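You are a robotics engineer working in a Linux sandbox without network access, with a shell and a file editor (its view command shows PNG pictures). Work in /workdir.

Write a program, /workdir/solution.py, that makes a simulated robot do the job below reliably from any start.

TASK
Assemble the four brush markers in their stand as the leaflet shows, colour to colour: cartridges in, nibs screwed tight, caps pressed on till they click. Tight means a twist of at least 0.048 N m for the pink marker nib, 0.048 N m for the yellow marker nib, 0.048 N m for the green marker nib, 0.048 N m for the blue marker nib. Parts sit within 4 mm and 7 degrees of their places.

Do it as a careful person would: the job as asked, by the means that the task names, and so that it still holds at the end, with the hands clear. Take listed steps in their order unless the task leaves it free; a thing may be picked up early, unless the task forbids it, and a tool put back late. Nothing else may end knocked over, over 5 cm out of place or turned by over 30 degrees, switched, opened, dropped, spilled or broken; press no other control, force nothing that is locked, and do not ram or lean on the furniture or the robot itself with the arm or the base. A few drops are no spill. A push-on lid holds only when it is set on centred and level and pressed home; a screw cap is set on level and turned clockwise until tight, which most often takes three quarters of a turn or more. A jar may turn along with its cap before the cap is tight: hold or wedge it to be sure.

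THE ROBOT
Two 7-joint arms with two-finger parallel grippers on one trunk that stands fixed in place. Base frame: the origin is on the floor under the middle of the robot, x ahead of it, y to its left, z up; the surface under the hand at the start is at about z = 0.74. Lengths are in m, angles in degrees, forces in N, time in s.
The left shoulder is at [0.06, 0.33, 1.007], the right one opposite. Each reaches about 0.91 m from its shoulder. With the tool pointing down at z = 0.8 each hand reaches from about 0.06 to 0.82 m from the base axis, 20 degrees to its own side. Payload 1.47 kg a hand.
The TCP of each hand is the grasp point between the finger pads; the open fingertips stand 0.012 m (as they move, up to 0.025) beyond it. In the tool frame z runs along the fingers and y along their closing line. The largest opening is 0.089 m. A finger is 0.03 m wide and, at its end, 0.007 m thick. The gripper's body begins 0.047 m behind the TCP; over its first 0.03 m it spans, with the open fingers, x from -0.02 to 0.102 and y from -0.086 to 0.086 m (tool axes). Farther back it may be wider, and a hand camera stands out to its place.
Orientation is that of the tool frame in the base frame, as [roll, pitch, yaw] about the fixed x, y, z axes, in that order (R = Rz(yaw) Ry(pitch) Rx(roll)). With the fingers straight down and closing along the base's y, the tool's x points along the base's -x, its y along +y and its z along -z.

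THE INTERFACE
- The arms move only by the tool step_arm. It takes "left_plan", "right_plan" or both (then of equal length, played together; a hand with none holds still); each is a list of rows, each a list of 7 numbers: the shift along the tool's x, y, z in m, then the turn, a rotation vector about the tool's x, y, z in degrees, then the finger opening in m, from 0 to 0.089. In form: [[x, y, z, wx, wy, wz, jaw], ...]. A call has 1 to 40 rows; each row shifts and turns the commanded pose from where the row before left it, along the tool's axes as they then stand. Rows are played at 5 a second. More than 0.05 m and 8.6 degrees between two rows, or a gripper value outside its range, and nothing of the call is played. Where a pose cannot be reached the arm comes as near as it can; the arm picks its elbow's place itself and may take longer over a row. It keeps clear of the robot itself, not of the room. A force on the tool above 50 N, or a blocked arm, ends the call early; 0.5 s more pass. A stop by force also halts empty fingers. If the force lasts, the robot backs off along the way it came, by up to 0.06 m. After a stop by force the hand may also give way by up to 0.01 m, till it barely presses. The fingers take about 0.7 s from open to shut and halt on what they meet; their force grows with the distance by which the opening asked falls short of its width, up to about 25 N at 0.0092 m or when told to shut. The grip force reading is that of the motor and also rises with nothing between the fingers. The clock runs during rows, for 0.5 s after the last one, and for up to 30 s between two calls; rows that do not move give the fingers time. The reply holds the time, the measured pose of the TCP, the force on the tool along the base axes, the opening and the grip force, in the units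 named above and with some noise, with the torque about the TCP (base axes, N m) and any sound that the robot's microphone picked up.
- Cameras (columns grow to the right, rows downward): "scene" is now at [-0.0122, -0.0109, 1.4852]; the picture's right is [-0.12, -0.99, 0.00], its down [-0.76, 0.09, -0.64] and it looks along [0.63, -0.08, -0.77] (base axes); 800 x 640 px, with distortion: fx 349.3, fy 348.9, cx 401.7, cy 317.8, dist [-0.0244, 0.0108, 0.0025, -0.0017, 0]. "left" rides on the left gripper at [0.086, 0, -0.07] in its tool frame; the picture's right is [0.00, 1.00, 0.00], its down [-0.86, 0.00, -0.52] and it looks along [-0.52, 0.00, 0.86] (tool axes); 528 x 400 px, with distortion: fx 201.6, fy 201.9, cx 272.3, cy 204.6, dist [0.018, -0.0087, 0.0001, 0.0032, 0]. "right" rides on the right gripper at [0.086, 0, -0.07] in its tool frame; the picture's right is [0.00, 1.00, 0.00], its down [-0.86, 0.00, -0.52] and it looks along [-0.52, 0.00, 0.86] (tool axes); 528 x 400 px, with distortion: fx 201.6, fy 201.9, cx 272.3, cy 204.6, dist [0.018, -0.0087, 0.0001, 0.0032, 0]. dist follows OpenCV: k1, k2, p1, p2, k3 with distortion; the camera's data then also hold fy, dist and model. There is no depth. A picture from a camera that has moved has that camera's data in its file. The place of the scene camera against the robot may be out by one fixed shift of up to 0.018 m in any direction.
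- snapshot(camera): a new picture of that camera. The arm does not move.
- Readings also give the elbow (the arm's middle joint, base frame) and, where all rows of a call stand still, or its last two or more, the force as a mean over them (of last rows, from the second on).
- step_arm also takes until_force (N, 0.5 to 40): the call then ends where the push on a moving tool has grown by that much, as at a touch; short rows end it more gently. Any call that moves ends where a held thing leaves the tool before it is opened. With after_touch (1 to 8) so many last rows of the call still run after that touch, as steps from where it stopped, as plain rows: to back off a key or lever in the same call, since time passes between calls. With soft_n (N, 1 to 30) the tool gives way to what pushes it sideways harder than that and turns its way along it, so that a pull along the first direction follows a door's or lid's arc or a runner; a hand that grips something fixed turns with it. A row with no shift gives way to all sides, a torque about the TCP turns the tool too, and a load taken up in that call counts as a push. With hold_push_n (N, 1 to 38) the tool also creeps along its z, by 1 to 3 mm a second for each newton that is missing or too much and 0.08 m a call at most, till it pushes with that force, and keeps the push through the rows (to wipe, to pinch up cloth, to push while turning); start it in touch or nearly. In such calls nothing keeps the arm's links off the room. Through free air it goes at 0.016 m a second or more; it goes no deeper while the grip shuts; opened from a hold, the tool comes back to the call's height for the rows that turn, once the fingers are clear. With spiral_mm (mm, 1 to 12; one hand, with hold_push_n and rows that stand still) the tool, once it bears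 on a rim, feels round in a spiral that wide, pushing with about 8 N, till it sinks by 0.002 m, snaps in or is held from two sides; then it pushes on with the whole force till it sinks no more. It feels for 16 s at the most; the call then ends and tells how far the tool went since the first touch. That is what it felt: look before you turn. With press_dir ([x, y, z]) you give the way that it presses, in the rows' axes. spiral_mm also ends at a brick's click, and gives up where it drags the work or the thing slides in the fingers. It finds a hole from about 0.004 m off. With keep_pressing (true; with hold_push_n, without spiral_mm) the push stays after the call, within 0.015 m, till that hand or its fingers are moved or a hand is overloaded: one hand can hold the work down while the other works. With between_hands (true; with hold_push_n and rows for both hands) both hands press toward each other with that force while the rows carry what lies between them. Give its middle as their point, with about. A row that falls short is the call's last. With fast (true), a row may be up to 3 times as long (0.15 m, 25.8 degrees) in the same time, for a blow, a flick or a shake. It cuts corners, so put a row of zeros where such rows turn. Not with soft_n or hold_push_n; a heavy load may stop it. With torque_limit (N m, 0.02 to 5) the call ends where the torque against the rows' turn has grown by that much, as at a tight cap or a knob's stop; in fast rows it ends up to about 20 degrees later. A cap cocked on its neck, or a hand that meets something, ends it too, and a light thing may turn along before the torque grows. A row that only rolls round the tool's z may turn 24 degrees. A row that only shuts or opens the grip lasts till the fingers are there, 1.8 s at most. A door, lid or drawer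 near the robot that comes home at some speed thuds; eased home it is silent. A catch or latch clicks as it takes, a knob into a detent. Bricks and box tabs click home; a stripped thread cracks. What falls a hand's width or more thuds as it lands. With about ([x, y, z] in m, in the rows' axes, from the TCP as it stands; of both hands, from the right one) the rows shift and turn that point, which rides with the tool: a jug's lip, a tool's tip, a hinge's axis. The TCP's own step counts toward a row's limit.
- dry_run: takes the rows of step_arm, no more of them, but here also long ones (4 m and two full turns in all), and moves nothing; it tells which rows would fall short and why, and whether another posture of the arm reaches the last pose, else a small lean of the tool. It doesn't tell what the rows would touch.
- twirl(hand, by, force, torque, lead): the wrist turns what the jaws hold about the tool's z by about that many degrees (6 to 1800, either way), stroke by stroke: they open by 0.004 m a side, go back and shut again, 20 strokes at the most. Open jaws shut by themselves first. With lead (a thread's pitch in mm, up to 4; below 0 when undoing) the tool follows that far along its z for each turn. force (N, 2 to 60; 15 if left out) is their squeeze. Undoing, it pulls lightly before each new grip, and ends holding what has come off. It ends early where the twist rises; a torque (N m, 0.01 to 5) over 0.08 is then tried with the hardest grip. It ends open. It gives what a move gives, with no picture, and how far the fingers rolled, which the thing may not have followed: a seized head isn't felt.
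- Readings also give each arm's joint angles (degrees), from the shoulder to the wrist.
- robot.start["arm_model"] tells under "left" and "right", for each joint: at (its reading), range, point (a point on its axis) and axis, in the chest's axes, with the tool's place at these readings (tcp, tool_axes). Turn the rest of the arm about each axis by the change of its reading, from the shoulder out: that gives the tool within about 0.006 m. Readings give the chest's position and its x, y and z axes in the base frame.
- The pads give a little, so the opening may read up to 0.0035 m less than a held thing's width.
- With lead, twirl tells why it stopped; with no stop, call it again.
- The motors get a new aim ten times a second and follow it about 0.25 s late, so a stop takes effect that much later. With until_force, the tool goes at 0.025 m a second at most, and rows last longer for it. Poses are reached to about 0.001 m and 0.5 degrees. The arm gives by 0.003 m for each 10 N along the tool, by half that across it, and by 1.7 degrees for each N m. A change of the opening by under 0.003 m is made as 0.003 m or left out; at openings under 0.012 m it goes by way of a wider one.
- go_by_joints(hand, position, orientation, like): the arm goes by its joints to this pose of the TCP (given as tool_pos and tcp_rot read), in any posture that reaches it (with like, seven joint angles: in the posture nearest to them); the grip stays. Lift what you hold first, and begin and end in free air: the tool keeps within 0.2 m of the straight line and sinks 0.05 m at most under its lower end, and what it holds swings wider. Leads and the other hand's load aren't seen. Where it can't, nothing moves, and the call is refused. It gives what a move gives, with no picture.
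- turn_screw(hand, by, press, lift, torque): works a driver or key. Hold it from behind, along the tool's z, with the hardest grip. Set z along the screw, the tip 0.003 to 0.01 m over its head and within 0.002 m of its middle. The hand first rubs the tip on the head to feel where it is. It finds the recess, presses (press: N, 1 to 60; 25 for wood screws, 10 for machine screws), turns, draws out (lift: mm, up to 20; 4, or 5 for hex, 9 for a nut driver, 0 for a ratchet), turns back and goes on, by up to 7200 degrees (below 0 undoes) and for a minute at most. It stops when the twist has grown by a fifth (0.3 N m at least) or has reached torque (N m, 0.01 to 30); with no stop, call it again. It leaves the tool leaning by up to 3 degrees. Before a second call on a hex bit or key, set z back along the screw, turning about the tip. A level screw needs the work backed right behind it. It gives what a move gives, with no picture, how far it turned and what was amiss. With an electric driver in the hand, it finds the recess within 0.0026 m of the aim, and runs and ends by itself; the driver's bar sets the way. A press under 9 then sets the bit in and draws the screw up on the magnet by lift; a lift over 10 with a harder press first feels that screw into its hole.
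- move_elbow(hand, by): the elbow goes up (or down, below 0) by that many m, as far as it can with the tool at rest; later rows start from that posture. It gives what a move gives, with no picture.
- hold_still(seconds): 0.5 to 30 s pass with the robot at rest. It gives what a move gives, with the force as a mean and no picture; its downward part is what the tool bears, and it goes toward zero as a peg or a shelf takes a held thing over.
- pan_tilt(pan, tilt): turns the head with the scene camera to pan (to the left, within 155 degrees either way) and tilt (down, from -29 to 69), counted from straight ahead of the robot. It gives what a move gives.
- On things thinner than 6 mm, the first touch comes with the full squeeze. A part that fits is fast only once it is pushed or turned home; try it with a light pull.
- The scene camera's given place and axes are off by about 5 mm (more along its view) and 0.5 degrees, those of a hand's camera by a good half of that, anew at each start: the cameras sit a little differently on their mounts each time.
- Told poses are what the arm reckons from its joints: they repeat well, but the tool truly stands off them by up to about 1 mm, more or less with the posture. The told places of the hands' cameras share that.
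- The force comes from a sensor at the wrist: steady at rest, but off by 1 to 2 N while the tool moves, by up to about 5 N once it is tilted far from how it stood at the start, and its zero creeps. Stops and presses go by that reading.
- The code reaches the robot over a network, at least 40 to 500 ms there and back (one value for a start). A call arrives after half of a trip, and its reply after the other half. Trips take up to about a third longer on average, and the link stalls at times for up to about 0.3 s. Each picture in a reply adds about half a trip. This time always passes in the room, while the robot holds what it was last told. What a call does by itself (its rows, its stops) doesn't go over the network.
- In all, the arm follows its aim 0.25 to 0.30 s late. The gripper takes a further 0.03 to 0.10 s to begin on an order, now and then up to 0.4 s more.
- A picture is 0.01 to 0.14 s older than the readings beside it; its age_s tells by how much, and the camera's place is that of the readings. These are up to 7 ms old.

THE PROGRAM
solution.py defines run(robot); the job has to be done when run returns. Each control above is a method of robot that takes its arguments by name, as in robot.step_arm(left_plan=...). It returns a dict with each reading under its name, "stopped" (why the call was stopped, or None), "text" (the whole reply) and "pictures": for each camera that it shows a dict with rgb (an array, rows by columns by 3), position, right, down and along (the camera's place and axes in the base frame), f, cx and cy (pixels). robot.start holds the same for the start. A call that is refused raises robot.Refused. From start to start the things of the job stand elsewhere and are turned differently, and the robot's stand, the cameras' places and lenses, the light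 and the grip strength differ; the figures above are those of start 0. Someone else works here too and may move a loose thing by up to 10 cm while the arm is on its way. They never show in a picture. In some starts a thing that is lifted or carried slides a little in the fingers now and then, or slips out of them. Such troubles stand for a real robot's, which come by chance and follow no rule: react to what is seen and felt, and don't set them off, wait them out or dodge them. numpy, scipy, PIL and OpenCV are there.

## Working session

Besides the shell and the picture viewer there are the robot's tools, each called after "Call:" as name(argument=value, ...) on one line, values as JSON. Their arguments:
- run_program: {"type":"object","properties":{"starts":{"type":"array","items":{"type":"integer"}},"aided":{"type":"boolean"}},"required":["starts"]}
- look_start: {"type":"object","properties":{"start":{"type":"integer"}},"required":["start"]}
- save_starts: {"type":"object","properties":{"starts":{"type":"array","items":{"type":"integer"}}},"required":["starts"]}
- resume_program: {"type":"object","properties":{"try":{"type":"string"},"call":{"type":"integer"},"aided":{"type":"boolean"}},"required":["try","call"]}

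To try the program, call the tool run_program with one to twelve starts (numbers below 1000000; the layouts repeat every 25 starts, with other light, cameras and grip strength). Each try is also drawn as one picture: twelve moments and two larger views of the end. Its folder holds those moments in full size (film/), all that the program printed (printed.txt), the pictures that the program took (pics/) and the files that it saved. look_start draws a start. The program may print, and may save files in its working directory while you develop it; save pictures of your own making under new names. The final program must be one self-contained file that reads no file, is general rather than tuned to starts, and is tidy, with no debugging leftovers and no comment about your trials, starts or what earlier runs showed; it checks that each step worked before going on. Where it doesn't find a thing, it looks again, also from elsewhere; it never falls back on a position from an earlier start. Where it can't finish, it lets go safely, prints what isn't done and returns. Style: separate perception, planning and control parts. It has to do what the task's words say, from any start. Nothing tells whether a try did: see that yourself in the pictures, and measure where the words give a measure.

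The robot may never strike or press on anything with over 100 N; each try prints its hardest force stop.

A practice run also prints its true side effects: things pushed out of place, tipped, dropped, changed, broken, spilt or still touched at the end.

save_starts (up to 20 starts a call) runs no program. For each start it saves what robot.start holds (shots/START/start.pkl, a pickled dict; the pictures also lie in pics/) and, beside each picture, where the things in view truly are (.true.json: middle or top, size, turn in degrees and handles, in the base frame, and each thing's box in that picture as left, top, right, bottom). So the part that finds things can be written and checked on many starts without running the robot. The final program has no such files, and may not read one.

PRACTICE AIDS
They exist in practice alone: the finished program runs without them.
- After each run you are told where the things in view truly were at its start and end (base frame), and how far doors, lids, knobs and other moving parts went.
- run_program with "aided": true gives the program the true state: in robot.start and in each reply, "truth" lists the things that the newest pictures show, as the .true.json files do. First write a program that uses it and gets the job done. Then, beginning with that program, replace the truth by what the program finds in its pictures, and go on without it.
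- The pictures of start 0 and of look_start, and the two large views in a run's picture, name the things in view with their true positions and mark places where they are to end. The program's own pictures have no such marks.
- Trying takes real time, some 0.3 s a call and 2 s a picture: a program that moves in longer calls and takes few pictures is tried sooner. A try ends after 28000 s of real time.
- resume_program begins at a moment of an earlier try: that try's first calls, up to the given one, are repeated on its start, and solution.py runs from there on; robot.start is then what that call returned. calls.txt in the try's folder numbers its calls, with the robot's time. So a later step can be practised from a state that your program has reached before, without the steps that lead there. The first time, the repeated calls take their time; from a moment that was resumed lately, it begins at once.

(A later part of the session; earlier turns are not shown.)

```bash
cd /workdir && cat src/30_planning.py; cat dev/rec.py
```

```text
# =============================================================================
# Planning
# =============================================================================

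FAR = 0.04               # clearances are not measured beyond this
TRAVEL_CLEARANCE = 0.015
LINK_SLACK = 0.01        # the links keep this much more room than the hand
BASELINE = 0.08          # between the two views of a look
RELEASE_GAP = 9 * MM     # the fingers open by this much to let go
ELBOW_FOLD = 158         # folded farther, the arm comes too near to itself


class Chain:
    """Kinematics of one arm; every method works on many postures at once."""

    SEEDS = np.array([[0, 10, 0, 80, 0, 40, 0], [0, 30, 0, 110, 0, -40, 0],
                      [-20, 30, 30, 120, -110, 85, 0], [20, 30, -30, 120, 110, 85, 0],
                      [20, 30, 30, 120, -110, 85, 0], [-20, 30, -30, 120, 110, 85, 0]], float)

    def __init__(self, start, hand):
        model = start["arm_model"][hand]
        chest = make_pose(start["chest position"], np.array(start["chest axes"]).T)
        self.zero, self.range = np.array(model["at"]), np.array(model["range"])
        self.range[3, 1] = min(self.range[3, 1], ELBOW_FOLD)
        self.points = transform(chest, np.array(model["point"]))
        self.axes = unit(np.array(model["axis"]) @ chest[:3, :3].T)
        tool_axes = np.array(model["tool_axes"])
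        self.tool = chest @ make_pose(model["tcp"], frame(tool_axes[2], tool_axes[0]))
        self.skews = np.cross(np.eye(3), self.axes[:, None])
        self.shoulder = self.points[0]

    def forward(self, q):
        """The tool's pose, and a point on the axis of each joint with that axis."""
        angles = np.radians(np.atleast_2d(q) - self.zero)[:, :, None, None]
        turns = np.eye(3) + np.sin(angles) * self.skews + (1 - np.cos(angles)) * (self.skews @ self.skews)
        axes, offset = np.broadcast_to(np.eye(3), (len(turns), 3, 3)), 0.0
        points, directions = [], []
        for i in range(7):
            points.append(axes @ self.points[i] + offset)
            directions.append(axes @ self.axes[i])
            axes = axes @ turns[:, i]
            offset = points[i] - axes @ self.points[i]
        return make_pose(offset, axes) @ self.tool, np.stack(points, 1), np.stack(directions, 1)

    def refine(self, poses, q):
        """Postures near q that reach the poses, and whether they do.

        Six joints set the TCP and the direction of the fingers; the last one then sets the roll.
        """
        q = np.array(np.broadcast_to(q, (len(poses), 7)), float)
        low, high = self.range[:, 0] + 4, self.range[:, 1] - 4
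        active = np.arange(len(q))
        for _ in range(40):
            tool, points, axes = self.forward(q[active])
            goal = poses[active]
            error = np.concatenate([goal[:, :3, 3] - tool[:, :3, 3],
                                    0.2 * (goal[:, :3, 2] - tool[:, :3, 2])], axis=1)
            off = np.linalg.norm(error, axis=1) > 0.2 * MM
            active = active[off]
            if not len(active):
                break
            tool, points, axes = tool[off], points[off, :6], axes[off, :6]
            jacobian = np.concatenate([np.cross(axes, tool[:, None, :3, 3] - points),
                                       0.2 * np.cross(axes, tool[:, None, :3, 2])], axis=2)
            normal = jacobian @ jacobian.transpose(0, 2, 1) + 2e-4 * np.eye(6)
            step = np.degrees(np.linalg.solve(normal, jacobian @ error[off, :, None])[..., 0])
            step *= np.minimum(1, 20 / (np.abs(step).max(axis=1, keepdims=True) + 1e-9))
            q[active, :6] = np.clip(q[active, :6] + step, low[:6], high[:6])
        tool, _, axes = self.forward(q)
        have, want = tool[:, :3, 0], poses[:, :3, 0]
        roll = np.degrees(np.arctan2(dot(np.cross(have, want), axes[:, 6]), dot(have, want)))
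        q[:, 6] = (q[:, 6] + roll + 180) % 360 - 180
        reached = (q[:, 6] > low[6]) & (q[:, 6] < high[6])
        reached[active] = False
        return q, reached

    def postures(self, poses, current):
        """Postures from several seeds that reach the poses, with the index of the pose of each."""
        seeds = np.tile(np.vstack([self.SEEDS, current]), (len(poses), 1, 1))
        wrists = poses[:, :3, 3] - 0.25 * poses[:, :3, 2] - self.shoulder
        seeds[:, :-1, 0] += azimuth_of(wrists)[:, None] * self.axes[0, 2]
        index = np.repeat(np.arange(len(poses)), seeds.shape[1])
        q, reached = self.refine(poses[index], seeds.reshape(-1, 7))
        return q[reached], index[reached]

    def strain(self, q):
        """How unhandy postures are: near a joint's limit, stretched out or with the elbow low."""
        room = np.minimum(q - self.range[:, 0], self.range[:, 1] - q)
        _, points, _ = self.forward(q)
        stretch = np.linalg.norm(points[:, 4] - self.shoulder, axis=1)
        return (np.sum(np.clip(1 - room / 20, 0, 1) ** 2, axis=1) * 3 + np.clip((stretch - 0.60) / 0.03, 0, None) ** 2
                + np.clip((self.shoulder[2] + 0.1 - points[:, 3, 2]) / 0.1, 0, None) ** 2)

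    def links(self, q):
        """The tool's pose, and balls that cover the arm up to the hand: their centres and radii."""
        tool, points, axes = self.forward(q)
        shoulder, upper, elbow, wrist, flange = (points[:, i] for i in (0, 2, 3, 4, 6))
        bend = wrist + axes[:, 4] * dot(elbow - wrist, axes[:, 4])[:, None] * 0.75
        housing = flange - 0.1 * tool[:, :3, 2]
        spans = [(shoulder, upper, 0.075), (elbow, bend, 0.07), (bend, wrist, 0.055), (housing, flange, 0.047)]
        centres = [a + (b - a) * k for a, b, _ in spans for k in (0, 0.25, 0.5, 0.75, 1)] + [wrist]
        radii = [radius for _, _, radius in spans for _ in range(5)] + [0.065]
        return tool, np.stack(centres, axis=1), np.array(radii)

    def solids(self, q, jaw):
        tool, centres, radii = self.links(q)
        return [Ball(c, r) for c, r in zip(centres[0], radii)] + [b.placed(tool[0]) for b in hand_boxes(jaw)]


def clearance(solids, points, radii=0.0):
    """For each set of points (n, m, 3), the least distance of balls round them from the solids."""
    flat = points.reshape(-1, 3)
    radii = np.broadcast_to(radii, points.shape[:-1]).ravel()
    least = np.full(len(flat), FAR)
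    low, high, reach = flat.min(axis=0), flat.max(axis=0), radii.max() + FAR
    squares = dot(flat, flat)
    for solid in solids:
        centre, limit = solid.centre, solid.bound + reach
        if np.linalg.norm(centre - np.clip(centre, low, high)) < limit:
            near = np.flatnonzero(squares - 2 * flat @ centre < limit ** 2 - centre @ centre)
            least[near] = np.minimum(least[near], solid.distance(flat[near]) - radii[near])
    return least.reshape(points.shape[:-1]).min(axis=-1)


@functools.lru_cache(maxsize=64)
def hand_points(jaw, fine):
    """Points on the hand's surface; fine ones lie close enough to miss no stud or nib tip."""
    boxes = hand_boxes(jaw)
    spacings = [4 * MM] * 2 + [6 * MM] * 2 + [9 * MM] * 4 + [16 * MM] * 2 + [22 * MM] * 4
    return np.vstack([box.skin(spacing if fine else 28 * MM) for box, spacing in zip(boxes, spacings)])


def hand_clearance(solids, poses, jaw, fine=True):
    return clearance(solids, transform(poses, hand_points(round(jaw, 3), fine)))


def sweep_clearance(solids, starts, ends, jaw):
    """The hand's clearance on straight ways along which it does not turn."""
    ways = ends[:, :3, 3] - starts[:, :3, 3]
    shares = np.linspace(0, 1, int(np.linalg.norm(ways, axis=1).max() / (12 * MM)) + 2)
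    return np.min([hand_clearance(solids, shifted(starts, share * ways), jaw, fine=False) for share in shares], axis=0)


def load_clearance(solids, poses, load):
    """Clearance of a part that is given in the tool frame."""
    stations = np.linspace(0, load.kind.length, 7)
    return clearance(solids, transform(poses, load.at(stations)), load.kind.radius_at(stations))


def holding(load, part, closings):
    """Tool poses that put a load, given in the tool frame, where a part is, for directions of the closing line."""
    axes = frame(part.axis, closings) @ frame(load.axis, [0, 1, 0]).T
    return make_pose(part.foot - axes @ load.foot, axes)


def holdings(load, part, spacing=10):
    """Such poses all round the part, beginning with a level closing line, in which the fingers don't point up."""
    level = frame(part.axis, np.cross(part.axis, UP) if part.is_lying else [1, 0, 0])
    poses = holding(load, part, heading(np.arange(0, 360, spacing)) @ level.T)
    return poses[poses[:, 2, 2] < 0.05]


def gripped(part, angle, station, overhang):
    """A part in the tool frame: at an angle to the fingers, which reach by the overhang beyond a station of it."""
    axis = np.array([np.sin(np.radians(angle)), 0, -np.cos(np.radians(angle))])
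    return replace(part, foot=UP * (fingertip(part.width) - overhang) - axis * station, axis=axis)


def between_pads(part, tool):
    """A part in the tool frame after the fingers have shut on it and centred it."""
    load = part.placed(np.linalg.inv(tool))
    return replace(load, foot=load.foot * [1, 0, 1], axis=unit(load.axis * [1, 0, 1]))


def contact_length(load):
    x, _, z = load.at(np.arange(MM / 2, load.kind.shank, MM)).T
    depth = fingertip(load.width) - z
    return np.sum((np.abs(x) < PAD_HALF_WIDTH - MM) & (depth > MM) & (depth < PAD_LENGTH - MM)) * MM


def grasps(part, angles):
    """Ways to hold a part by its shank, as (cost, load). The angles are given in order of preference."""
    radius, found = part.kind.radius, []
    overhangs = [(0.52 * radius, 0), (0.38 * radius, 0.7), (0.25 * radius, 1.8)] if part.is_lying else [(9 * MM, 0)]
    for (rank, angle), (overhang, cost) in itertools.product(enumerate(angles), overhangs):
        for station in np.arange(0, part.kind.shank + 8 * MM, 4 * MM):
            load = gripped(part, angle, station, overhang)
            contact = contact_length(load)
            if contact > 9 * MM:
                off_pad = max(0.0, 12 * MM - station) + max(0.0, station - part.kind.shank + 6 * MM)
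                found.append((0.3 * rank + cost + max(0.0, 26 * MM - contact) / (8 * MM) + off_pad / (20 * MM), load))
    return found


def neck_grasps(part):
    """Such ways for a lying part's neck, just beyond its shank. They are good enough to move it aside."""
    station = part.kind.shank + PAD_HALF_WIDTH + 2 * MM
    overhangs = (4.5 * MM, 3 * MM) if part.is_lying and part.kind.handles > 1 else ()
    return [(4.0 + rank, gripped(replace(part, handle=1), 90, station, overhang)) for rank, overhang in enumerate(overhangs)]


def lookouts(poses):
    """From a load that hangs over its place: two poses, drawn back and to either side, that show the place.

    The more the hand is tilted, the more of the place the fingers would hide.
    """
    across, tilted = unit(poses[..., :3, 1] * [1, 1, 0]), 1 - poses[..., 2:3, 2] ** 2
    back = (30 + 60 * tilted) * MM * np.cross(across, UP)
    return [shifted(poses, side * (45 + 25 * tilted) * MM * across + back) for side in (-1, 1)]


def turned_about(poses, point, angle):
    """Poses turned about the upright line through a point."""
    return make_pose(point, turn(UP * angle)) @ make_pose(-point) @ poses


def tightness(room):
    """The cost of having only so much room round the hand; infinite where it is too little."""
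    return np.where(room > 1.5 * MM, 2.5 * np.clip(1 - room / (7 * MM), 0, 1) ** 2, np.inf)


def likely_places(world, kind, colour):
    """Where to look for a part: where it is known to be, then at the patches of its colour. With each, whether it may stand."""
    def unlikeliness(place):
        wrong_board = world.has_sockets_at(place) != (kind in (BARREL, CARTRIDGE))
        return 0.3 * wrong_board + np.linalg.norm(place - world.last_seen.get((kind, colour), place))

    known = world.loose.get((kind, colour))
    places = sorted((spot.place for spot in world.spots if spot.colour == colour), key=unlikeliness)
    return ([(known.middle, not known.is_lying)] if known else []) + [(p, world.has_sockets_at(p)) for p in places]


@dataclass(eq=False)
class Reach:
    """A way for the arm to work at a pose: it travels to a posture above it and sinks from there."""
    pose: np.ndarray
    posture: np.ndarray
    rise: float
    above: np.ndarray
    cost: float
    load: Part = None           # what the fingers hold at the pose, in the tool frame
    jaw: float = JAW_OPEN       # their opening as they come down round it
    stroke: float = 0.0         # how far the hand can turn it, either way from the pose


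class Planner:
    """Plans for one arm in the world as it is known, with the other arm at rest."""

    def __init__(self, chain, posture, world, other_arm, failed_picks=(), refused=()):
        self.chain, self.posture, self.world = chain, posture, world
        self.failed_picks, self.refused = failed_picks, refused
        self.ground, self.things = world.ground(), world.things() + other_arm
        self.solids = self.ground + self.things

    # --- Postures and routes

    def arm_clearance(self, q, jaw, load=None):
        tool, centres, radii = self.chain.links(q)
        room = np.minimum(clearance(self.solids, centres[:, 2:], radii[2:]),
                          hand_clearance(self.solids, tool, jaw, fine=False))
        return room if load is None else np.minimum(room, load_clearance(self.solids, tool, load))

    def best_reach(self, poses, costs, rise=0.0, others=(), origin=None):
        """The cheapest way to one of the poses that also reaches it risen, and its like in each of the others."""
        origin = self.posture if origin is None else origin
        usable = np.flatnonzero(np.isfinite(costs))
        if not len(usable):
            return None
        q, index = self.chain.postures(poses[usable], origin)
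        if not len(q):
            return None
        index = usable[index]
        strain, room, good = np.zeros(len(q)), np.full(len(q), FAR), np.ones(len(q), bool)
        for goals in (poses, *others, shifted(poses, rise * UP)):
            there, reached = self.chain.refine(goals[index], q)
            way = np.linalg.inv(poses[index]) @ goals[index]
            allowed = 12 + 400 * np.linalg.norm(way[:, :3, 3], axis=1) + 1.3 * np.degrees(Rotation.from_matrix(way[:, :3, :3]).magnitude())
            good &= reached & (np.abs(there - q).max(axis=1) < allowed)
            _, centres, radii = self.chain.links(there)
            room = np.minimum(room, clearance(self.solids, centres[:, 2:], radii[2:]))
            strain = np.maximum(strain, self.chain.strain(there))
        total = costs[index] + strain + np.linalg.norm(there - origin, axis=1) / 200 + 2 * np.clip(1 - room / 0.025, 0, 1)
        total += sum(10.0 * (np.abs(there - posture).max(axis=1) < 20) for posture in self.refused)
        total[~good | (room < LINK_SLACK)] = np.inf
        best = np.argmin(total)
        return Reach(poses[index[best]], q[best], rise, there[best], total[best]) if np.isfinite(total[best]) else None
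< truncated lines 287-326 >
...         if all(q is not None for q in stops) and is_free(stops + [goal]):
                    return stops + [goal]
        return None

    # --- Work

    def park(self, side):
        poses = make_pose([0.33, 0.52 * side, 1.03], leaning(side * np.array([20.0]), np.array([10.0])))
        return self.best_reach(poses, np.zeros(1))

    def look(self, target, distance, slant, azimuth):
        """A reach for the first of two views of a target; the second lies a baseline along the tool's y."""
        turns, leans, backs = (grid.ravel() for grid in np.meshgrid([0, -25, 25, -60, 60, -95, 95], [0, -15, 15, 30], [0, 0.04]))
        axes = leaning(azimuth + turns, slant + 14 + leans)
        sights = np.outer(distance + backs, unit([-0.25, 0, 1])) + [0, BASELINE / 2, 0]
        firsts = make_pose(target - np.einsum("nij,nj->ni", axes, CAMERA_POSE[:3, 3] + sights), axes)
        seconds = shifted(firsts, BASELINE * axes[:, :, 1])
        room = sweep_clearance(self.solids, firsts, seconds, JAW_OPEN)
        costs = np.abs(turns) / 40 + np.abs(leans) / 10 + backs / 0.04
        return self.best_reach(firsts, np.where(room > TRAVEL_CLEARANCE + 3 * MM, costs, np.inf), others=[seconds])

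    def picking(self, part, load):
        """A reach that brings the open fingers round a loose part so that they take it as that load."""
        poses = holdings(load, part, 15)
        poses = poses[hand_clearance(self.ground, poses, load.width + 12 * MM, fine=False) > 1.2 * MM]
        if not len(poses):
            return None
        jaws = load.width + np.array([14, 10, 7]) * MM
        costs = np.array([tightness(hand_clearance(self.things, poses, jaw))
                          + np.where(hand_clearance(self.ground, poses, jaw) > 1.2 * MM, 0, np.inf) for jaw in jaws])
        rise = 0.07 if part.is_lying else 0.1
        reach = self.best_reach(poses, costs.min(axis=0) + 3 * np.abs(poses[:, 2, 1]) + self.regret(poses), rise)
        return reach and replace(reach, load=load, jaw=jaws[np.argmin(costs[:, np.argmin(np.abs(poses - reach.pose).sum(axis=(1, 2)))])])

    def regret(self, poses):
        """The cost of poses for being like ones at which a pick has failed."""
        return sum(2.0 * ((np.linalg.norm(poses[:, :3, 3] - failed[:3, 3], axis=1) < 5 * MM)
                          & (np.abs(poses[:, :3, :3] - failed[:3, :3]).max(axis=(1, 2)) < 0.15)) for failed in self.failed_picks)

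    def release_costs(self, poses, load):
        jaws = load.width + np.array([0, RELEASE_GAP])
        return tightness(np.minimum(*(hand_clearance(self.solids, poses, jaw) for jaw in jaws)))

    def placing(self, load, step, origin=None):
        """A reach that brings a load to where the step ends, from a height at which the hand can look aside."""
        foot = self.world.stand.hole(load.colour) + UP * (step.end - HOLE_DEPTH)
        poses = holdings(load, replace(load, foot=foot, axis=UP))
        poses = poses[dot(poses[:, :3, 2], foot - self.chain.shoulder) > -0.05]
        if not len(poses):
            return None
        rise = max([step.mouth] + [marker.kind.length for marker in self.world.markers()]) + 22 * MM - step.end
        asides = lookouts(shifted(poses, UP * rise))
        costs = self.release_costs(poses, load)
        costs[sweep_clearance(self.solids, *asides, load.width) < 6 * MM] = np.inf
        reach = self.best_reach(poses, costs, rise, asides, origin)
        return reach and replace(reach, load=load)

    def free_patches(self, kind):
        """Points on level ground, the roomiest first, that are handy for the arm and leave room for a part."""
        world = self.world
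        corners = np.vstack([thing.solid().skin(1.0) for thing in (world.stand, *world.boards)])
        low, high = corners.min(axis=0) + 0.04, corners.max(axis=0) - 0.04
        points = np.array([(x, y, world.level_at([x, y, 0])) for x in np.arange(low[0], high[0], 0.02)
                           for y in np.arange(low[1], high[1], 0.02)])
        points = points[np.abs(np.linalg.norm((points - self.chain.shoulder)[:, :2], axis=1) - 0.5) < 0.17]
        rim = circle(kind.length / 2 + 10 * MM, count=8)
        points = points[[all(abs(world.level_at(p) - point[2]) < MM for p in point + rim) for point in points]]
        points = points[points[:, 2] < STUD_BOARD_TOP + MM]
        if not len(points):
            return points
        return points[np.argsort(-clearance(self.things, points[:, None] + rim + UP * kind.radius), kind="stable")]

    def laying(self, load, origin=None):
        """A reach that lays or stands a load on a free patch of the ground."""
        kind, poses = load.kind, []
        for point in self.free_patches(kind)[:60]:
            lying = [replace(load, foot=point + UP * kind.radius - axis * kind.length / 2, axis=axis)
                     for axis in heading(azimuth_of(point - self.chain.shoulder) + np.array([0, -50, 50, -100, 100]))]
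            for part in (*lying, replace(load, foot=point, axis=UP)):
                if clearance(self.things, part.at(np.linspace(0, kind.length, 5))[None], kind.radius)[0] > 12 * MM:
                    poses += list(holdings(load, part, 180 if part.is_lying else 90))
        poses = np.reshape(poses, (-1, 4, 4))
        if len(poses):
            poses = poses[hand_clearance(self.ground, shifted(poses, 3 * MM * UP), load.width, fine=False) > 0][:120]
        if not len(poses):
            return None
        costs = tightness(hand_clearance(self.things, poses, load.width + RELEASE_GAP))
        reach = self.best_reach(poses, costs + 2.0 * (poses[:, 2, :3] @ load.axis > 0.9), 0.07, origin=origin)
        return reach and replace(reach, load=load)

    def transfer(self, part, ways, putting):
        """The best pick of a part in one of some ways after which putting(load, origin) finds a way on; or None."""
        best, least = None, np.inf
        for cost, load in sorted(ways, key=lambda way: way[0]):
            if cost + 1.5 >= least:
                break
            pick = self.picking(part, load)
            put = pick and cost + pick.cost < least and putting(load, pick.above)
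            if put and cost + pick.cost + put.cost < least:
                least = cost + pick.cost + put.cost
                best = replace(pick, cost=least)
        return best

    def fetching(self, part, step):
        angles = (82, 74, 88, 66, 58, 50) if part.is_lying else (10, 20, 0, 70, 30, 60, 40, 50)
        return self.transfer(part, grasps(part, angles), lambda load, origin: self.placing(load, step, origin))

    def clearing(self, part):
        """The best pick of a part that is only to be laid down elsewhere."""
        angles = (90, 105, 75, 120, 60, 135, 45) if part.is_lying else (45, 55) if part.tilt < 90 else (135, 125)
        return self.transfer(part, grasps(part, angles) + neck_grasps(part), self.laying)

    def steadying(self, marker):
        """A reach that takes a marker's barrel from the side, just above the stand."""
        options = []
        for cost, angle in enumerate((85, 78)):
            load = gripped(marker, angle, 45 * MM, 7 * MM)
            poses = holdings(load, marker)
            poses = poses[dot(poses[:, :3, 2], marker.foot - self.chain.shoulder) > 0]
            jaw = 2 * marker.kind.radius + 14 * MM
            reach = self.best_reach(poses, cost + tightness(hand_clearance(self.solids, poses, jaw)), 0.125)
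            options += [replace(reach, load=load, jaw=jaw)] if reach else []
        return min(options, key=lambda reach: reach.cost, default=None)

    def screwing(self, nib):
        """A reach that takes a nib from above in the middle of a stroke; the hand leans where it must."""
        best, jaw = None, 2 * NIB.radius + RELEASE_GAP
        for cost, angle, stroke in sorted((a / 12 + (72 - s) / 20, a, s) for a in (0, 12, 24, 36) for s in (72, 48, 30)):
            if best and best.cost < cost + 1:
                break
            load = gripped(nib, angle, 14 * MM + PAD_HALF_WIDTH * np.sin(np.radians(angle)), 9 * MM)
            poses = holdings(load, nib, 6)
            room = hand_clearance(self.solids, shifted(poses, -5.5 * MM * UP), jaw)
            room = ndimage.minimum_filter1d(room, stroke // 3 + 1, mode="wrap")[::3]
            ends = [turned_about(poses[::3], nib.foot, side * stroke) for side in (-1, 1)]
            reach = self.best_reach(poses[::3], cost + tightness(room), 0.075, ends)
            if reach and (best is None or reach.cost < best.cost):
                best = replace(reach, load=load, jaw=jaw, stroke=stroke)
        return best

    def pressing(self, marker):
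        """A reach that sets the shut fingertips on top of a marker; the hand leans where it must."""
        top = marker.at(marker.kind.length)
        tilts, azimuths = (grid.ravel() for grid in np.meshgrid([0, 8, 16, 24], np.arange(0, 360, 20)))
        axes = leaning(azimuths, tilts)
        poses = make_pose(top - axes[:, :, 2] * fingertip(0.0) + UP * np.sin(np.radians(tilts))[:, None] * 9 * MM, axes)
        room = hand_clearance(self.solids, shifted(poses, 8 * MM * UP), 0.0)
        reach = self.best_reach(poses, tilts / 4 + tightness(room), 0.05)
        return reach and replace(reach, jaw=0.0)

# ---- development hooks ----
import pickle, time, builtins, traceback
np.set_printoptions(precision=2, suppress=True, linewidth=200)
LOG = open('log.txt', 'w')
def log(*a): builtins.print(*a, file=LOG, flush=True)
class Abort(Exception): pass
NPRINT = [0]; LIMIT = 7
def print(*a):
    log('PRINT', *a); builtins.print(*[str(x)[:110] for x in a]); NPRINT[0] += 1
    if NPRINT[0] == LIMIT: raise Abort()
NSHOT = [0]; TRUTH = {}; TAG = ['']; NCALL = [0]; JOB = []
def _picture(self, camera):
    r = self.robot.snapshot(camera=camera); NCALL[0] += 1
    pic = r['pictures'][camera]
    for t in r.get('truth') or []: TRUTH[t['name']] = t
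    j = JOB[0]; arm = [a for a in j.arms if a.hand == camera]
    enc = lambda p: p and (p.kind.name, p.colour, p.foot, p.axis)
    shot = dict(cam=camera, tag=TAG[0], pic={k: v for k, v in pic.items() if k != 'rgb'}, truth=r.get('truth'),
                png=cv2.imencode('.png', pic['rgb'])[1], state={k: v for k, v in self.readings.items() if k not in ('pictures', 'truth', 'arm_model')},
                mount=arm and arm[0].mount, gains=arm and arm[0].gains, load=arm and enc(arm[0].load), progress=dict(j.world.progress),
                stand=j.world.stand and (j.world.stand.pose, j.world.stand.order), loose=[enc(p) for p in j.world.loose.values()],
                boards=[(b.pose, b.studded) for b in j.world.boards], leaflet=j.world.leaflet and (j.world.leaflet.pose, 2 * j.world.leaflet.half))
    log('   shot', NSHOT[0], camera, TAG[0]); NSHOT[0] += 1
    with open('shots.pkl', 'ab') as f: pickle.dump(shot, f)
    return pic
Rig.picture = _picture
_call = Rig.call
def _logged(self, control, **kw):
    NCALL[0] += 1
    try: r = _call(self, control, **kw)
    except Setback as e:
        log('   REFUSED', control, str(e)[:200]); raise
    h = kw.get('hand') or ('left' if 'left_plan' in kw else 'right')
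    extra = [x for x in r['text'].split('\n') if not x.startswith(('left_', 'right_', 'chest', 'head', 'time_s', 'left joints', 'right joints', 'stopped in', 'truth')) and x]
    plan = kw.get(h + '_plan', [])
    st = (r['stopped'] or '').replace('the force on the tool changed by as much as was asked; the commanded pose now lies on th', 'TOUCH;')
    log(f"  #{NCALL[0]} {r['time_s']:6.1f} {control[:2]} {h[0]} n{len(plan)}" + ('f' if 'until_force' in kw else '') + ('t' if 'torque_limit' in kw else ''), np.array(r[h + '_tool_pos']) * 1000, 'q', np.round(r[h + '_joint angles']).astype(int), 'F', r[h + '_ft_force'], 'T', r[h + '_ft_torque'], 'w', r[h + '_width'],
        ('dq %.0f' % np.abs(np.array(kw['like']) - r[h + '_joint angles']).max()) if 'like' in kw else '', st[:45] if 'TOUCH' in st else st[:160], ' '.join(extra)[:160])
    return r
Rig.call = _logged
def tname(p): return f"{p.colour} {'ink' if p.kind is CARTRIDGE else 'marker'} {p.kind.name}"
def terr(p):
    t = TRUTH.get(tname(p)); return 'err %s' % ((p.middle - t['centre']) / MM).round(1) if t else ''
def show(x):
    if isinstance(x, Part): return f"<{x} {(x.middle / MM).round(1)} tilt {x.tilt:.1f} az {azimuth_of(x.axis):.0f} {terr(x) if x.middle[2] > .5 else ''}>"
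    if isinstance(x, Reach): return f"<reach cost {x.cost:.1f} tilt {angle_between(x.pose[:3, 2], -UP):.0f} xaz {azimuth_of(x.pose[:3, 0]):.0f} jaw {x.jaw / MM:.0f} q {x.posture.round().astype(int)} " + (f"th {angle_between(x.load.axis, -UP):.0f} contact {contact_length(x.load) / MM:.0f} foot {(x.load.foot / MM).round()}" if x.load else '') + (f" stroke {x.stroke}" if x.stroke else '') + '>'
    if isinstance(x, Stand): return f"<stand {x.pose[:3, 3] / MM} {azimuth_of(x.pose[:3, 0]):.1f} {TRUTH.get('marker stand', {}).get('centre')}>"
    if isinstance(x, Sighting): return f"{show(x.part)} q {x.quality:.2f} seen {x.seen:.2f} gain {x.gain:.0f}"
    if isinstance(x, (list, tuple)): return '[' + ', '.join(show(y) for y in x) + ']'
    if isinstance(x, np.ndarray): return str((x / MM).round(1)) if x.shape == (3,) else ''
    if isinstance(x, (Step, Kind)): return x.name
    if isinstance(x, Arm): return x.hand
    return str(x) if isinstance(x, (str, int, float, type(None))) else ''
def traced(owner, name, enter=False):
    f = getattr(owner, name) if owner else globals()[name]
    def g(*a, **k):
        if enter: log('>', name, *[show(x) for x in a if not isinstance(x, Reach)]); TAG[0] = name
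        t = time.process_time(); r = f(*a, **k)
        if not enter: log('=', name, show(r), '%.1fs' % (time.process_time() - t))
        return r
    setattr(owner, name, g) if owner else globals().__setitem__(name, g)
for n in ('survey', 'inspect', 'look_for', 'pick', 'lay_down', 'make_handy', 'add_part', 'tighten', 'take_aim', 'screw', 'withdraw', 'calibrate', 'press_home', 'press', 'look_round'): traced(Job, n, True)
for n in ('fetching', 'clearing', 'steadying', 'screwing', 'pressing'): traced(Planner, n)
for n in ('measure_stand', 'note_parts', 'measure_again', 'measure_aim', 'measure_nib', 'steps_seen'): traced(None, n)
_cl = Arm.check_load
def _check_load(self, pictures):
    t = TRUTH.get(tname(self.load)); p = self.load.placed(self.pose)
    if t: log('= load err(tool)', ((p.middle - t['centre']) @ self.pose[:3, :3] / MM).round(1), 'tilt %.0f' % p.tilt, 'true', t.get('tilt'))
    _cl(self, pictures)
Arm.check_load = _check_load
_init = Job.__init__
def _job(self, robot):
    _init(self, robot); JOB.append(self)
    if 'arm_model' in robot.start: pickle.dump({k: v for k, v in robot.start.items() if k != 'pictures'}, open('start.pkl', 'wb'))
Job.__init__ = _job
_run = run
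def run(robot):
    try: _run(robot)
    except Abort: pass
    except Exception: log(traceback.format_exc()); builtins.print(traceback.format_exc()[-400:])
```

```bash
cd /workdir && sed -n 1,370p src/20_perception.py
```

```text
# =============================================================================
# Perception
# =============================================================================

TABLE_CHROMA = np.array([-0.15, 0.0, -0.11])    # log of red, green and blue over green, in white light


def camera_pose(picture):
    return make_pose(picture["position"], frame(picture["along"], picture["right"]))


class View:
    """A white-balanced picture with the pose of its camera."""

    def __init__(self, picture, pose, gains=1.0):
        self.pose, self.origin = pose, pose[:3, 3]
        self.rgb = picture["rgb"].astype(np.float32) * np.float32(gains)
        self.focus = np.array([picture["f"], picture.get("fy", picture["f"])])
        self.middle = np.array([picture["cx"], picture["cy"]]) - 0.5
        self.distortion = np.array(picture.get("dist", np.zeros(5)), float)
        self.clear = np.ones(self.rgb.shape[:2], np.uint8)    # zero where the robot's own hand is in the way
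        self.fixed = collections.defaultdict(lambda: np.zeros_like(self.clear))    # where a colour is no loose part's
        self.maps = {}

    def project(self, points):
        local = (points - self.origin) @ self.pose[:3, :3]
        depth = np.maximum(local[..., 2], 0.01)
        x, y = np.clip(local[..., 0] / depth, -2, 2), np.clip(local[..., 1] / depth, -2, 2)
        k1, k2, p1, p2, k3 = self.distortion
        r2 = x * x + y * y
        radial = 1 + r2 * (k1 + np.minimum(r2, 3) * (k2 + r2 * k3))
        bent = np.stack([x * radial + 2 * p1 * x * y + p2 * (r2 + 2 * x * x),
                         y * radial + 2 * p2 * x * y + p1 * (r2 + 2 * y * y)], axis=-1)
        return bent * self.focus + self.middle

    def on_plane(self, pixels, height):
        """Where the rays through the pixels meet a level plane."""
        straight = (np.reshape(pixels, (-1, 1, 2)) - self.middle) / self.focus
        straight = cv2.undistortPoints(straight, np.eye(3), self.distortion).reshape(-1, 2)
        rays = np.column_stack([straight, np.ones(len(straight))]) @ self.pose[:3, :3].T
        return self.origin + rays * ((height - self.origin[2]) / np.minimum(rays[:, 2:], -1e-3))

    def chroma(self):
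        """Log of red over green and of blue over green, which shade does not change."""
        logs = np.log(cv2.GaussianBlur(self.rgb, (0, 0), 0.6) + 5)
        return logs[..., 0] - logs[..., 1], logs[..., 2] - logs[..., 1]

    def redness(self):
        return cv2.GaussianBlur(self.chroma[0], (0, 0), 0.8)


def sample(image, pixels):
    """Bilinear values of an image at pixels of any shape; zero outside it."""
    return ndimage.map_coordinates(image, [pixels[..., 1], pixels[..., 0]], order=1, output=np.float32)


def white_balance(picture):
    """Gains that give the table top, the greenest large surface in view, its own colour."""
    small = cv2.resize(picture["rgb"], None, fx=0.25, fy=0.25, interpolation=cv2.INTER_AREA).reshape(-1, 3)
    small = small[(small.min(axis=1) > 35) & (small.max(axis=1) < 240)]
    logs = np.log(small.astype(float))
    logs -= logs[:, 1:2]
    greenness = -logs[:, 0] - 0.3 * logs[:, 2]
    low, high = np.percentile(greenness, [88, 97])
    return np.exp(TABLE_CHROMA - np.median(logs[(greenness >= low) & (greenness <= high)], axis=0))


# --- Fitting the outline of a rigid body to edges ----------------------------

def circle(radius, height=0.0, count=32):
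    return heading(np.arange(count) * 360 / count) * radius + UP * height


def outline(view, pieces, spacing=1.5):
    """Points round the silhouette of convex pieces, each given by its corners, with outward image normals."""
    hulls = []
    for corners in pieces:
        pixels = view.project(corners)
        order = cv2.convexHull(pixels.astype(np.float32), returnPoints=False).ravel()
        sides = np.roll(pixels[order], -1, axis=0) - pixels[order]
        lengths = np.linalg.norm(sides, axis=1) + 1e-9
        hulls.append((corners[order], pixels[order], sides[:, ::-1] * [1, -1] / lengths[:, None], lengths))
    all_points, all_normals = [], []
    for hull in hulls:
        corners, _, normals, lengths = hull
        ends = np.cumsum(lengths)
        steps = np.arange(spacing / 2, ends[-1], max(spacing, ends[-1] / 400))
        side = np.searchsorted(ends, steps)
        back = ((ends[side] - steps) / lengths[side])[:, None]
        points = corners[side] * back + np.roll(corners, -1, axis=0)[side] * (1 - back)
        beyond = view.project(points) + normals[side]
        outer = np.ones(len(points), bool)
        for other in hulls:
            if other is not hull:
                outer &= (beyond @ other[2].T - dot(other[1], other[2])).max(axis=1) > 0.3
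        all_points.append(points[outer])
        all_normals.append(normals[side][outer])
    return np.vstack(all_points), np.vstack(all_normals)


def find_edges(image, pixels, normals, reach):
    """Offset along each normal at which the image falls most steeply, and by how much per pixel."""
    offsets = np.arange(-reach - 1, reach + 1.01, 0.5)
    profiles = sample(image, pixels[:, None] + offsets[:, None] * normals[:, None])
    falls = ndimage.convolve1d(profiles[:, :-2] - profiles[:, 2:], [0.25, 0.5, 0.25], axis=1, mode="nearest")
    offsets = offsets[1:-1]
    best = 1 + np.argmax((falls * np.exp(-0.5 * (offsets / (1.3 * reach)) ** 2))[:, 1:-1], axis=1)
    before, peak, after = (falls[np.arange(len(best)), best + k] for k in (-1, 0, 1))
    between = 0.5 * (after - before) / np.maximum(2 * peak - before - after, 1e-6)
    return offsets[best] + 0.5 * np.clip(between, -1, 1), np.where(np.abs(between) <= 1, peak, 0)


@dataclass(eq=False)
class Fit:
    pose: np.ndarray
    found: int      # points of the outline at which an edge lies
    expected: int   # points of the outline that are in view

    @property
    def support(self):
        return self.found / max(self.expected, 1)


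def fit_outline(views, body, pose, spread, reaches=(5, 3, 2, 2)):
    """Move a body from a guessed pose until its outline lies on edges in the views.

    The spread says how far the guess may be out: three shifts in mm and three turns, in the body's axes.
    Blur makes all edges seem a little too far in or out; that is fitted along with the pose.
    """
    scale = np.array([MM] * 3 + [np.radians(1)] * 3)
    stiffness = 1 / np.array([*spread, 0.3]) ** 2
    moved = np.zeros(7)
    for reach in reaches:
        slopes, offsets, expected = [], [], 0
        for view in views:
            points, normals = outline(view, [transform(pose, piece) for piece in body.pieces])
            local = (points - pose[:3, 3]) @ pose[:3, :3]
            pixels = view.project(points)
            seen = body.shows(view, local, pixels, normals) & (sample(view.clear, pixels) > 0.99)
            points, normals, local, pixels = points[seen], normals[seen], local[seen], pixels[seen]
            offset, fall = find_edges(body.image(view), pixels, normals, reach)
            real = body.is_edge(view, pixels + offset[:, None] * normals, normals, fall)
            nudged = view.project(points[:, None] + 1e-4 * pose[:3, :3].T)
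            push = dot(nudged - pixels[:, None], normals[:, None]) / 1e-4
            slope = np.column_stack([np.hstack([push, np.cross(local, push)]) * scale, np.ones(len(push))])
            slopes.append(slope[real])
            offsets.append(offset[real])
            expected += len(points)
        slopes, offsets = np.vstack(slopes), np.concatenate(offsets) - moved[6]
        step = np.zeros(7)
        for tolerance in (reach, reach / 2, reach / 3, reach / 4):
            weights = 1 / (1 + ((offsets - slopes @ step) / tolerance) ** 2) ** 2
            step = np.linalg.solve(slopes.T @ (slopes * weights[:, None]) + np.diag(stiffness),
                                   slopes.T @ (offsets * weights) - stiffness * moved)
        pose = pose @ make_pose(step[:3] * MM, turn(step[3:6]))
        moved += step
    return Fit(pose, int(np.sum(np.abs(offsets - slopes @ step) < 0.9)), expected)


class Body:
    """What fit_outline needs: convex pieces, and a mix of red, green and blue that is high on them."""
    pieces, mix, least_fall = (), (0, 0, 0), 5

    def image(self, view):
        if self.mix not in view.maps:
            view.maps[self.mix] = view.rgb @ np.float32(self.mix)
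        return view.maps[self.mix]

    def shows(self, view, points, pixels, normals):
        return np.ones(len(points), bool)

    def is_edge(self, view, pixels, normals, falls):
        return falls > self.least_fall


class Holes(Body):
    """The stand's holes, at the lower rim of their chamfer."""
    mix, least_fall = (-1, 0, 0.4), 8

    def __init__(self, middles):
        self.pieces = [circle(HOLE_RADIUS, -1.5 * MM) + middle for middle in middles]


class OnTable(Body):
    """A pale or wooden thing, which is redder than the table round it."""
    least_fall = 0.012

    def __init__(self, corners):
        self.pieces = [corners]

    def image(self, view):
        return view.redness

    def is_edge(self, view, pixels, normals, falls):
        return (falls > self.least_fall) & (sample(surface(view, "table"), pixels + 3 * normals) > 0.5)


class Fingers(Body):
    """The open fingers in the frame of the hand's camera as it should sit."""
    mix, least_fall = (-0.33, -0.34, -0.33), 10

    def __init__(self, width):
        self.corner = np.array([0, width / 2, fingertip(width)])
        layers = [((15.1, -14.1), (0.0, 1.0), (-0.3, -39)), ((16.1, -14.1), (2.0, 6.7), (-1.7, -39))]
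        self.pieces = [transform(np.linalg.inv(CAMERA_POSE),
                                 (self.corner + np.array(list(itertools.product(*layer))) * MM) * [1, side, 1])
                       for layer in layers for side in (-1, 1)]

    def shows(self, view, points, pixels, normals):
        points = transform(CAMERA_POSE, points)
        points[:, 1] = np.abs(points[:, 1])
        x, y, z = (points - self.corner).T / MM
        pad_without_corners = (y < 0.01) & (z > -30) & ((np.abs(x) < 11) | (z < -5))
        return pad_without_corners | ((y > 2.6) & (z > -17))


def find_camera_mount(pictures, width):
    """The true pose of a hand's camera in the tool frame, from where it sees the fingers; or None."""
    views, fingers = [View(picture, CAMERA_POSE) for picture in pictures], Fingers(width)
    rough = fit_outline(views, fingers, CAMERA_POSE, [8, 8, 8, 0.01, 0.01, 0.01], (16, 10, 5, 3))
    fit = fit_outline(views, fingers, rough.pose, [3, 3, 3, 0.3, 0.3, 0.3], (3, 2, 2))
    return CAMERA_POSE @ np.linalg.inv(fit.pose) @ CAMERA_POSE if fit.support > 0.6 else None


def hull_mask(view, pieces, margin):
    """The pixels that convex pieces cover, with a margin in pixels."""
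    mask = np.zeros(view.clear.shape, np.uint8)
    for corners in pieces:
        cv2.fillConvexPoly(mask, cv2.convexHull(np.int32(view.project(corners) * 8)), 1, shift=3)
    return cv2.dilate(mask, cv2.getStructuringElement(cv2.MORPH_ELLIPSE, (2 * margin + 1,) * 2)) > 0


def hand_view(picture, tool, mount, gains, width):
    """A view of a hand's camera, with the hand itself masked out."""
    view = View(picture, tool @ mount, gains)
    hide_hand(view, tool, width)
    return view


def hide_hand(view, tool, width):
    boxes = [box for pair in finger_boxes(width) for box in pair] + [PALM]
    view.clear[hull_mask(view, [box.placed(tool).skin(1.0) for box in boxes], 2)] = 0


# --- Parts -------------------------------------------------------------------

# For each colour: a mix that is high on it and about nought on the room, and the
# limits a * red chroma + b * blue chroma > c within which a pixel counts as of that colour.
PAINTS = {
    "pink": ((0.35, -1.0, 0.65), [(1, 0, 0.22), (-0.3, 1, 0.0)]),
    "yellow": ((0.25, 0.55, -1.1), [(0, -1, 0.47), (-1.6, -1, 0.3), (1, 0, -0.15)]),
    "green": ((-0.9, 0.9, -0.1), [(-1, 0, 0.29), (0.3, -1, 0.1)]),
    "blue": ((-0.4, -0.6, 1.0), [(0, 1, 0.18), (-1, 0, -0.06)]),
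}
LYING_LEVELS = np.array([0, 10, 20, 38]) * MM
STANDING_LEVELS = np.array([0, 4, 9, 20]) * MM
SOCKET_DEPTH = 16.2 * MM


def paint(view, colour):
    """For each pixel, from 0 to 1, how surely it is of the colour."""
    if colour not in view.maps:
        red, blue = view.chroma
        margin = np.minimum.reduce([a * red + b * blue - c for a, b, c in PAINTS[colour][1]])
        view.maps[colour] = np.clip(0.5 + margin / 0.12, 0, 1).astype(np.float32)
    return view.maps[colour]


def blobs(mask, least_area):
    """The pixels (column, row) of each connected patch."""
    _, labels, stats, _ = cv2.connectedComponentsWithStats(np.uint8(mask))
    return [np.argwhere(labels[y:y + h, x:x + w] == k)[:, ::-1] + (x, y)
            for k, (x, y, w, h, area) in enumerate(stats) if k and area >= least_area]


class PartBody(Body):
    """A part, with its middle as the origin and its axis as z. So much of its foot may be sunk out of sight."""

    def __init__(self, kind, colour, sunk=0.0):
        self.kind, self.colour, self.sunk, self.mix = kind, colour, sunk, PAINTS[colour][0]
        self.pieces = [np.vstack([circle(r0, max(s0, sunk)), circle(r1, s1)]) - UP * kind.length / 2
                       for s0, s1, r0, r1 in kind.sections]

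    def is_painted(self, stations):
        return self.kind.is_coloured(stations, 0.7 * MM) & (stations > self.sunk + MM if self.sunk else True)

    def shows(self, view, points, pixels, normals):
        return self.is_painted(points[:, 2] + self.kind.length / 2) & (sample(view.fixed[self.colour], pixels + 2 * normals) == 0)

    def is_edge(self, view, pixels, normals, falls):
        inside, outside = (sample(paint(view, self.colour), pixels + k * normals) for k in (-1.3, 2.5))
        return (falls > 4) & (inside > 0.3) & (outside < 0.6)

    def agreement(self, views, middles, axes):
        """For many poses: the share of points inside that have the colour, and that of points just outside."""
        kind = self.kind
        stations = np.linspace(self.sunk + 2 * MM, kind.length - 3 * MM, 11)
        stations = stations[self.is_painted(stations)]
        radii = kind.radius_at(stations)[:, None]
        centres = middles[:, None] + (stations - kind.length / 2)[:, None] * axes[:, None]
        sums = np.zeros((2, 2, len(middles)))
        for view in views:
            sight = unit(middles - view.origin)
            across = unit(np.cross(axes, sight) + 1e-9)
            along = np.cross(sight, across)
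            end_on = np.abs(dot(axes, sight))[:, None]
            inner = [centres + k * radii * across[:, None] for k in (-0.65, 0, 0.65)]
            outer = [centres + k * (radii + 3 * MM) * across[:, None] for k in (-1, 1)]
            for end, sign in ((0, -1), (kind.length, 1)):
                beyond = middles + (end - kind.length / 2) * axes + sign * along * (kind.radius_at(end) * end_on + 3 * MM)
                outer += [beyond[:, None]] * 3
            for row, points in enumerate((inner, outer)):
                pixels = np.rint(view.project(np.hstack(points))).astype(int)
                columns, rows = np.moveaxis(np.clip(pixels, 0, np.array(view.clear.shape[::-1]) - 1), -1, 0)
                seen = (view.clear > view.fixed[self.colour])[rows, columns] * (pixels[..., 0] == columns) * (pixels[..., 1] == rows)
                sums[row] += (paint(view, self.colour)[rows, columns] * seen).sum(axis=1), seen.sum(axis=1)
        least_seen = 1.6 * len(stations) * min(len(views), 2)
        return sums[0, 0] / np.maximum(sums[0, 1], least_seen), sums[1, 0] / np.maximum(sums[1, 1], 1)


def slices_of(part, sunk=0.0):
    """The part cut at its band, with its two end faces: the corners and the first and last station of each slice."""
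    kind, pose = part.kind, make_pose(part.foot, frame(part.axis, part.axis[[1, 2, 0]] * [1, -1, 1] + 1e-3))
    cuts = np.unique(np.clip([*kind.sections[:, :2].ravel(), *kind.bands.ravel()], sunk, None))
    for low, high in zip([cuts[0], *cuts], [*cuts, cuts[-1]]):
        corners = np.vstack([circle(kind.radius_at(low + 1e-6), low), circle(kind.radius_at(high - 1e-6), high)])
        yield transform(pose, corners), low, high


def part_mask(view, part, margin):
    return hull_mask(view, [corners for corners, _, _ in slices_of(part)], margin)


@dataclass(eq=False)
class Sighting:
    part: Part
    gain: float         # the pixels of its colour that it explains, less those that it calls for in vain
    quality: float      # up to 1: the share of it that has its colour, less that of its surroundings
    seen: float         # the share of it that is in view


def drawing(view, part, slices):
    """The part as a view would show it: the corner of a window, and in it where the part is, where it has
    its colour, and how surely that shows; seen at a grazing angle the plastic mirrors the room instead."""
    level, hulls = (view.origin - part.foot) @ part.axis, []
    for corners, low, high in sorted(slices, key=lambda piece: -abs((piece[1] + piece[2]) / 2 - level)):
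        coloured = float(part.kind.is_coloured((low + high) / 2))
        facing = np.linalg.norm(np.cross(unit(view.origin - part.at(low)), part.axis)) if high > low else 1.0
        hulls.append((view.project(corners), (255, 255 * coloured, 255 * coloured * np.clip((facing - 0.35) / 0.4, 0.15, 1))))
    every = np.vstack([pixels for pixels, _ in hulls])
    corner, size = np.floor(every.min(axis=0)) - 5, np.int32(np.ptp(every, axis=0)) + 12
    canvas = np.zeros((3 * size[1], 3 * size[0], 3), np.uint8)
    for pixels, values in hulls:
        cv2.fillConvexPoly(canvas, cv2.convexHull(np.int32((pixels - corner) * 24 + 8)), values, shift=3)
    return corner, np.moveaxis(cv2.resize(canvas, tuple(size), interpolation=cv2.INTER_AREA) / 255, -1, 0)


def compare(views, part, sunk=0.0):
    """Draw the part as each view would show it, and compare that with the pictures."""
    slices, sums = list(slices_of(part, sunk)), np.zeros(8)
    for view in views:
        corner, (covered, coloured, sure) = drawing(view, part, slices)
        window = np.float32([[1, 0, -corner[0]], [0, 1, -corner[1]]])
        own, seen, fixed = (cv2.warpAffine(image, window, covered.shape[::-1], flags=cv2.INTER_NEAREST)
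                            for image in (paint(view, part.colour), view.clear, view.fixed[part.colour]))
        gap = cv2.distanceTransform(np.uint8(covered < 0.5), cv2.DIST_L2, 3)
        around = seen * (gap > 2) * (gap < 4.5)
        core = cv2.distanceTransform(np.uint8(coloured > 0.5), cv2.DIST_L2, 3) > 1.5
```

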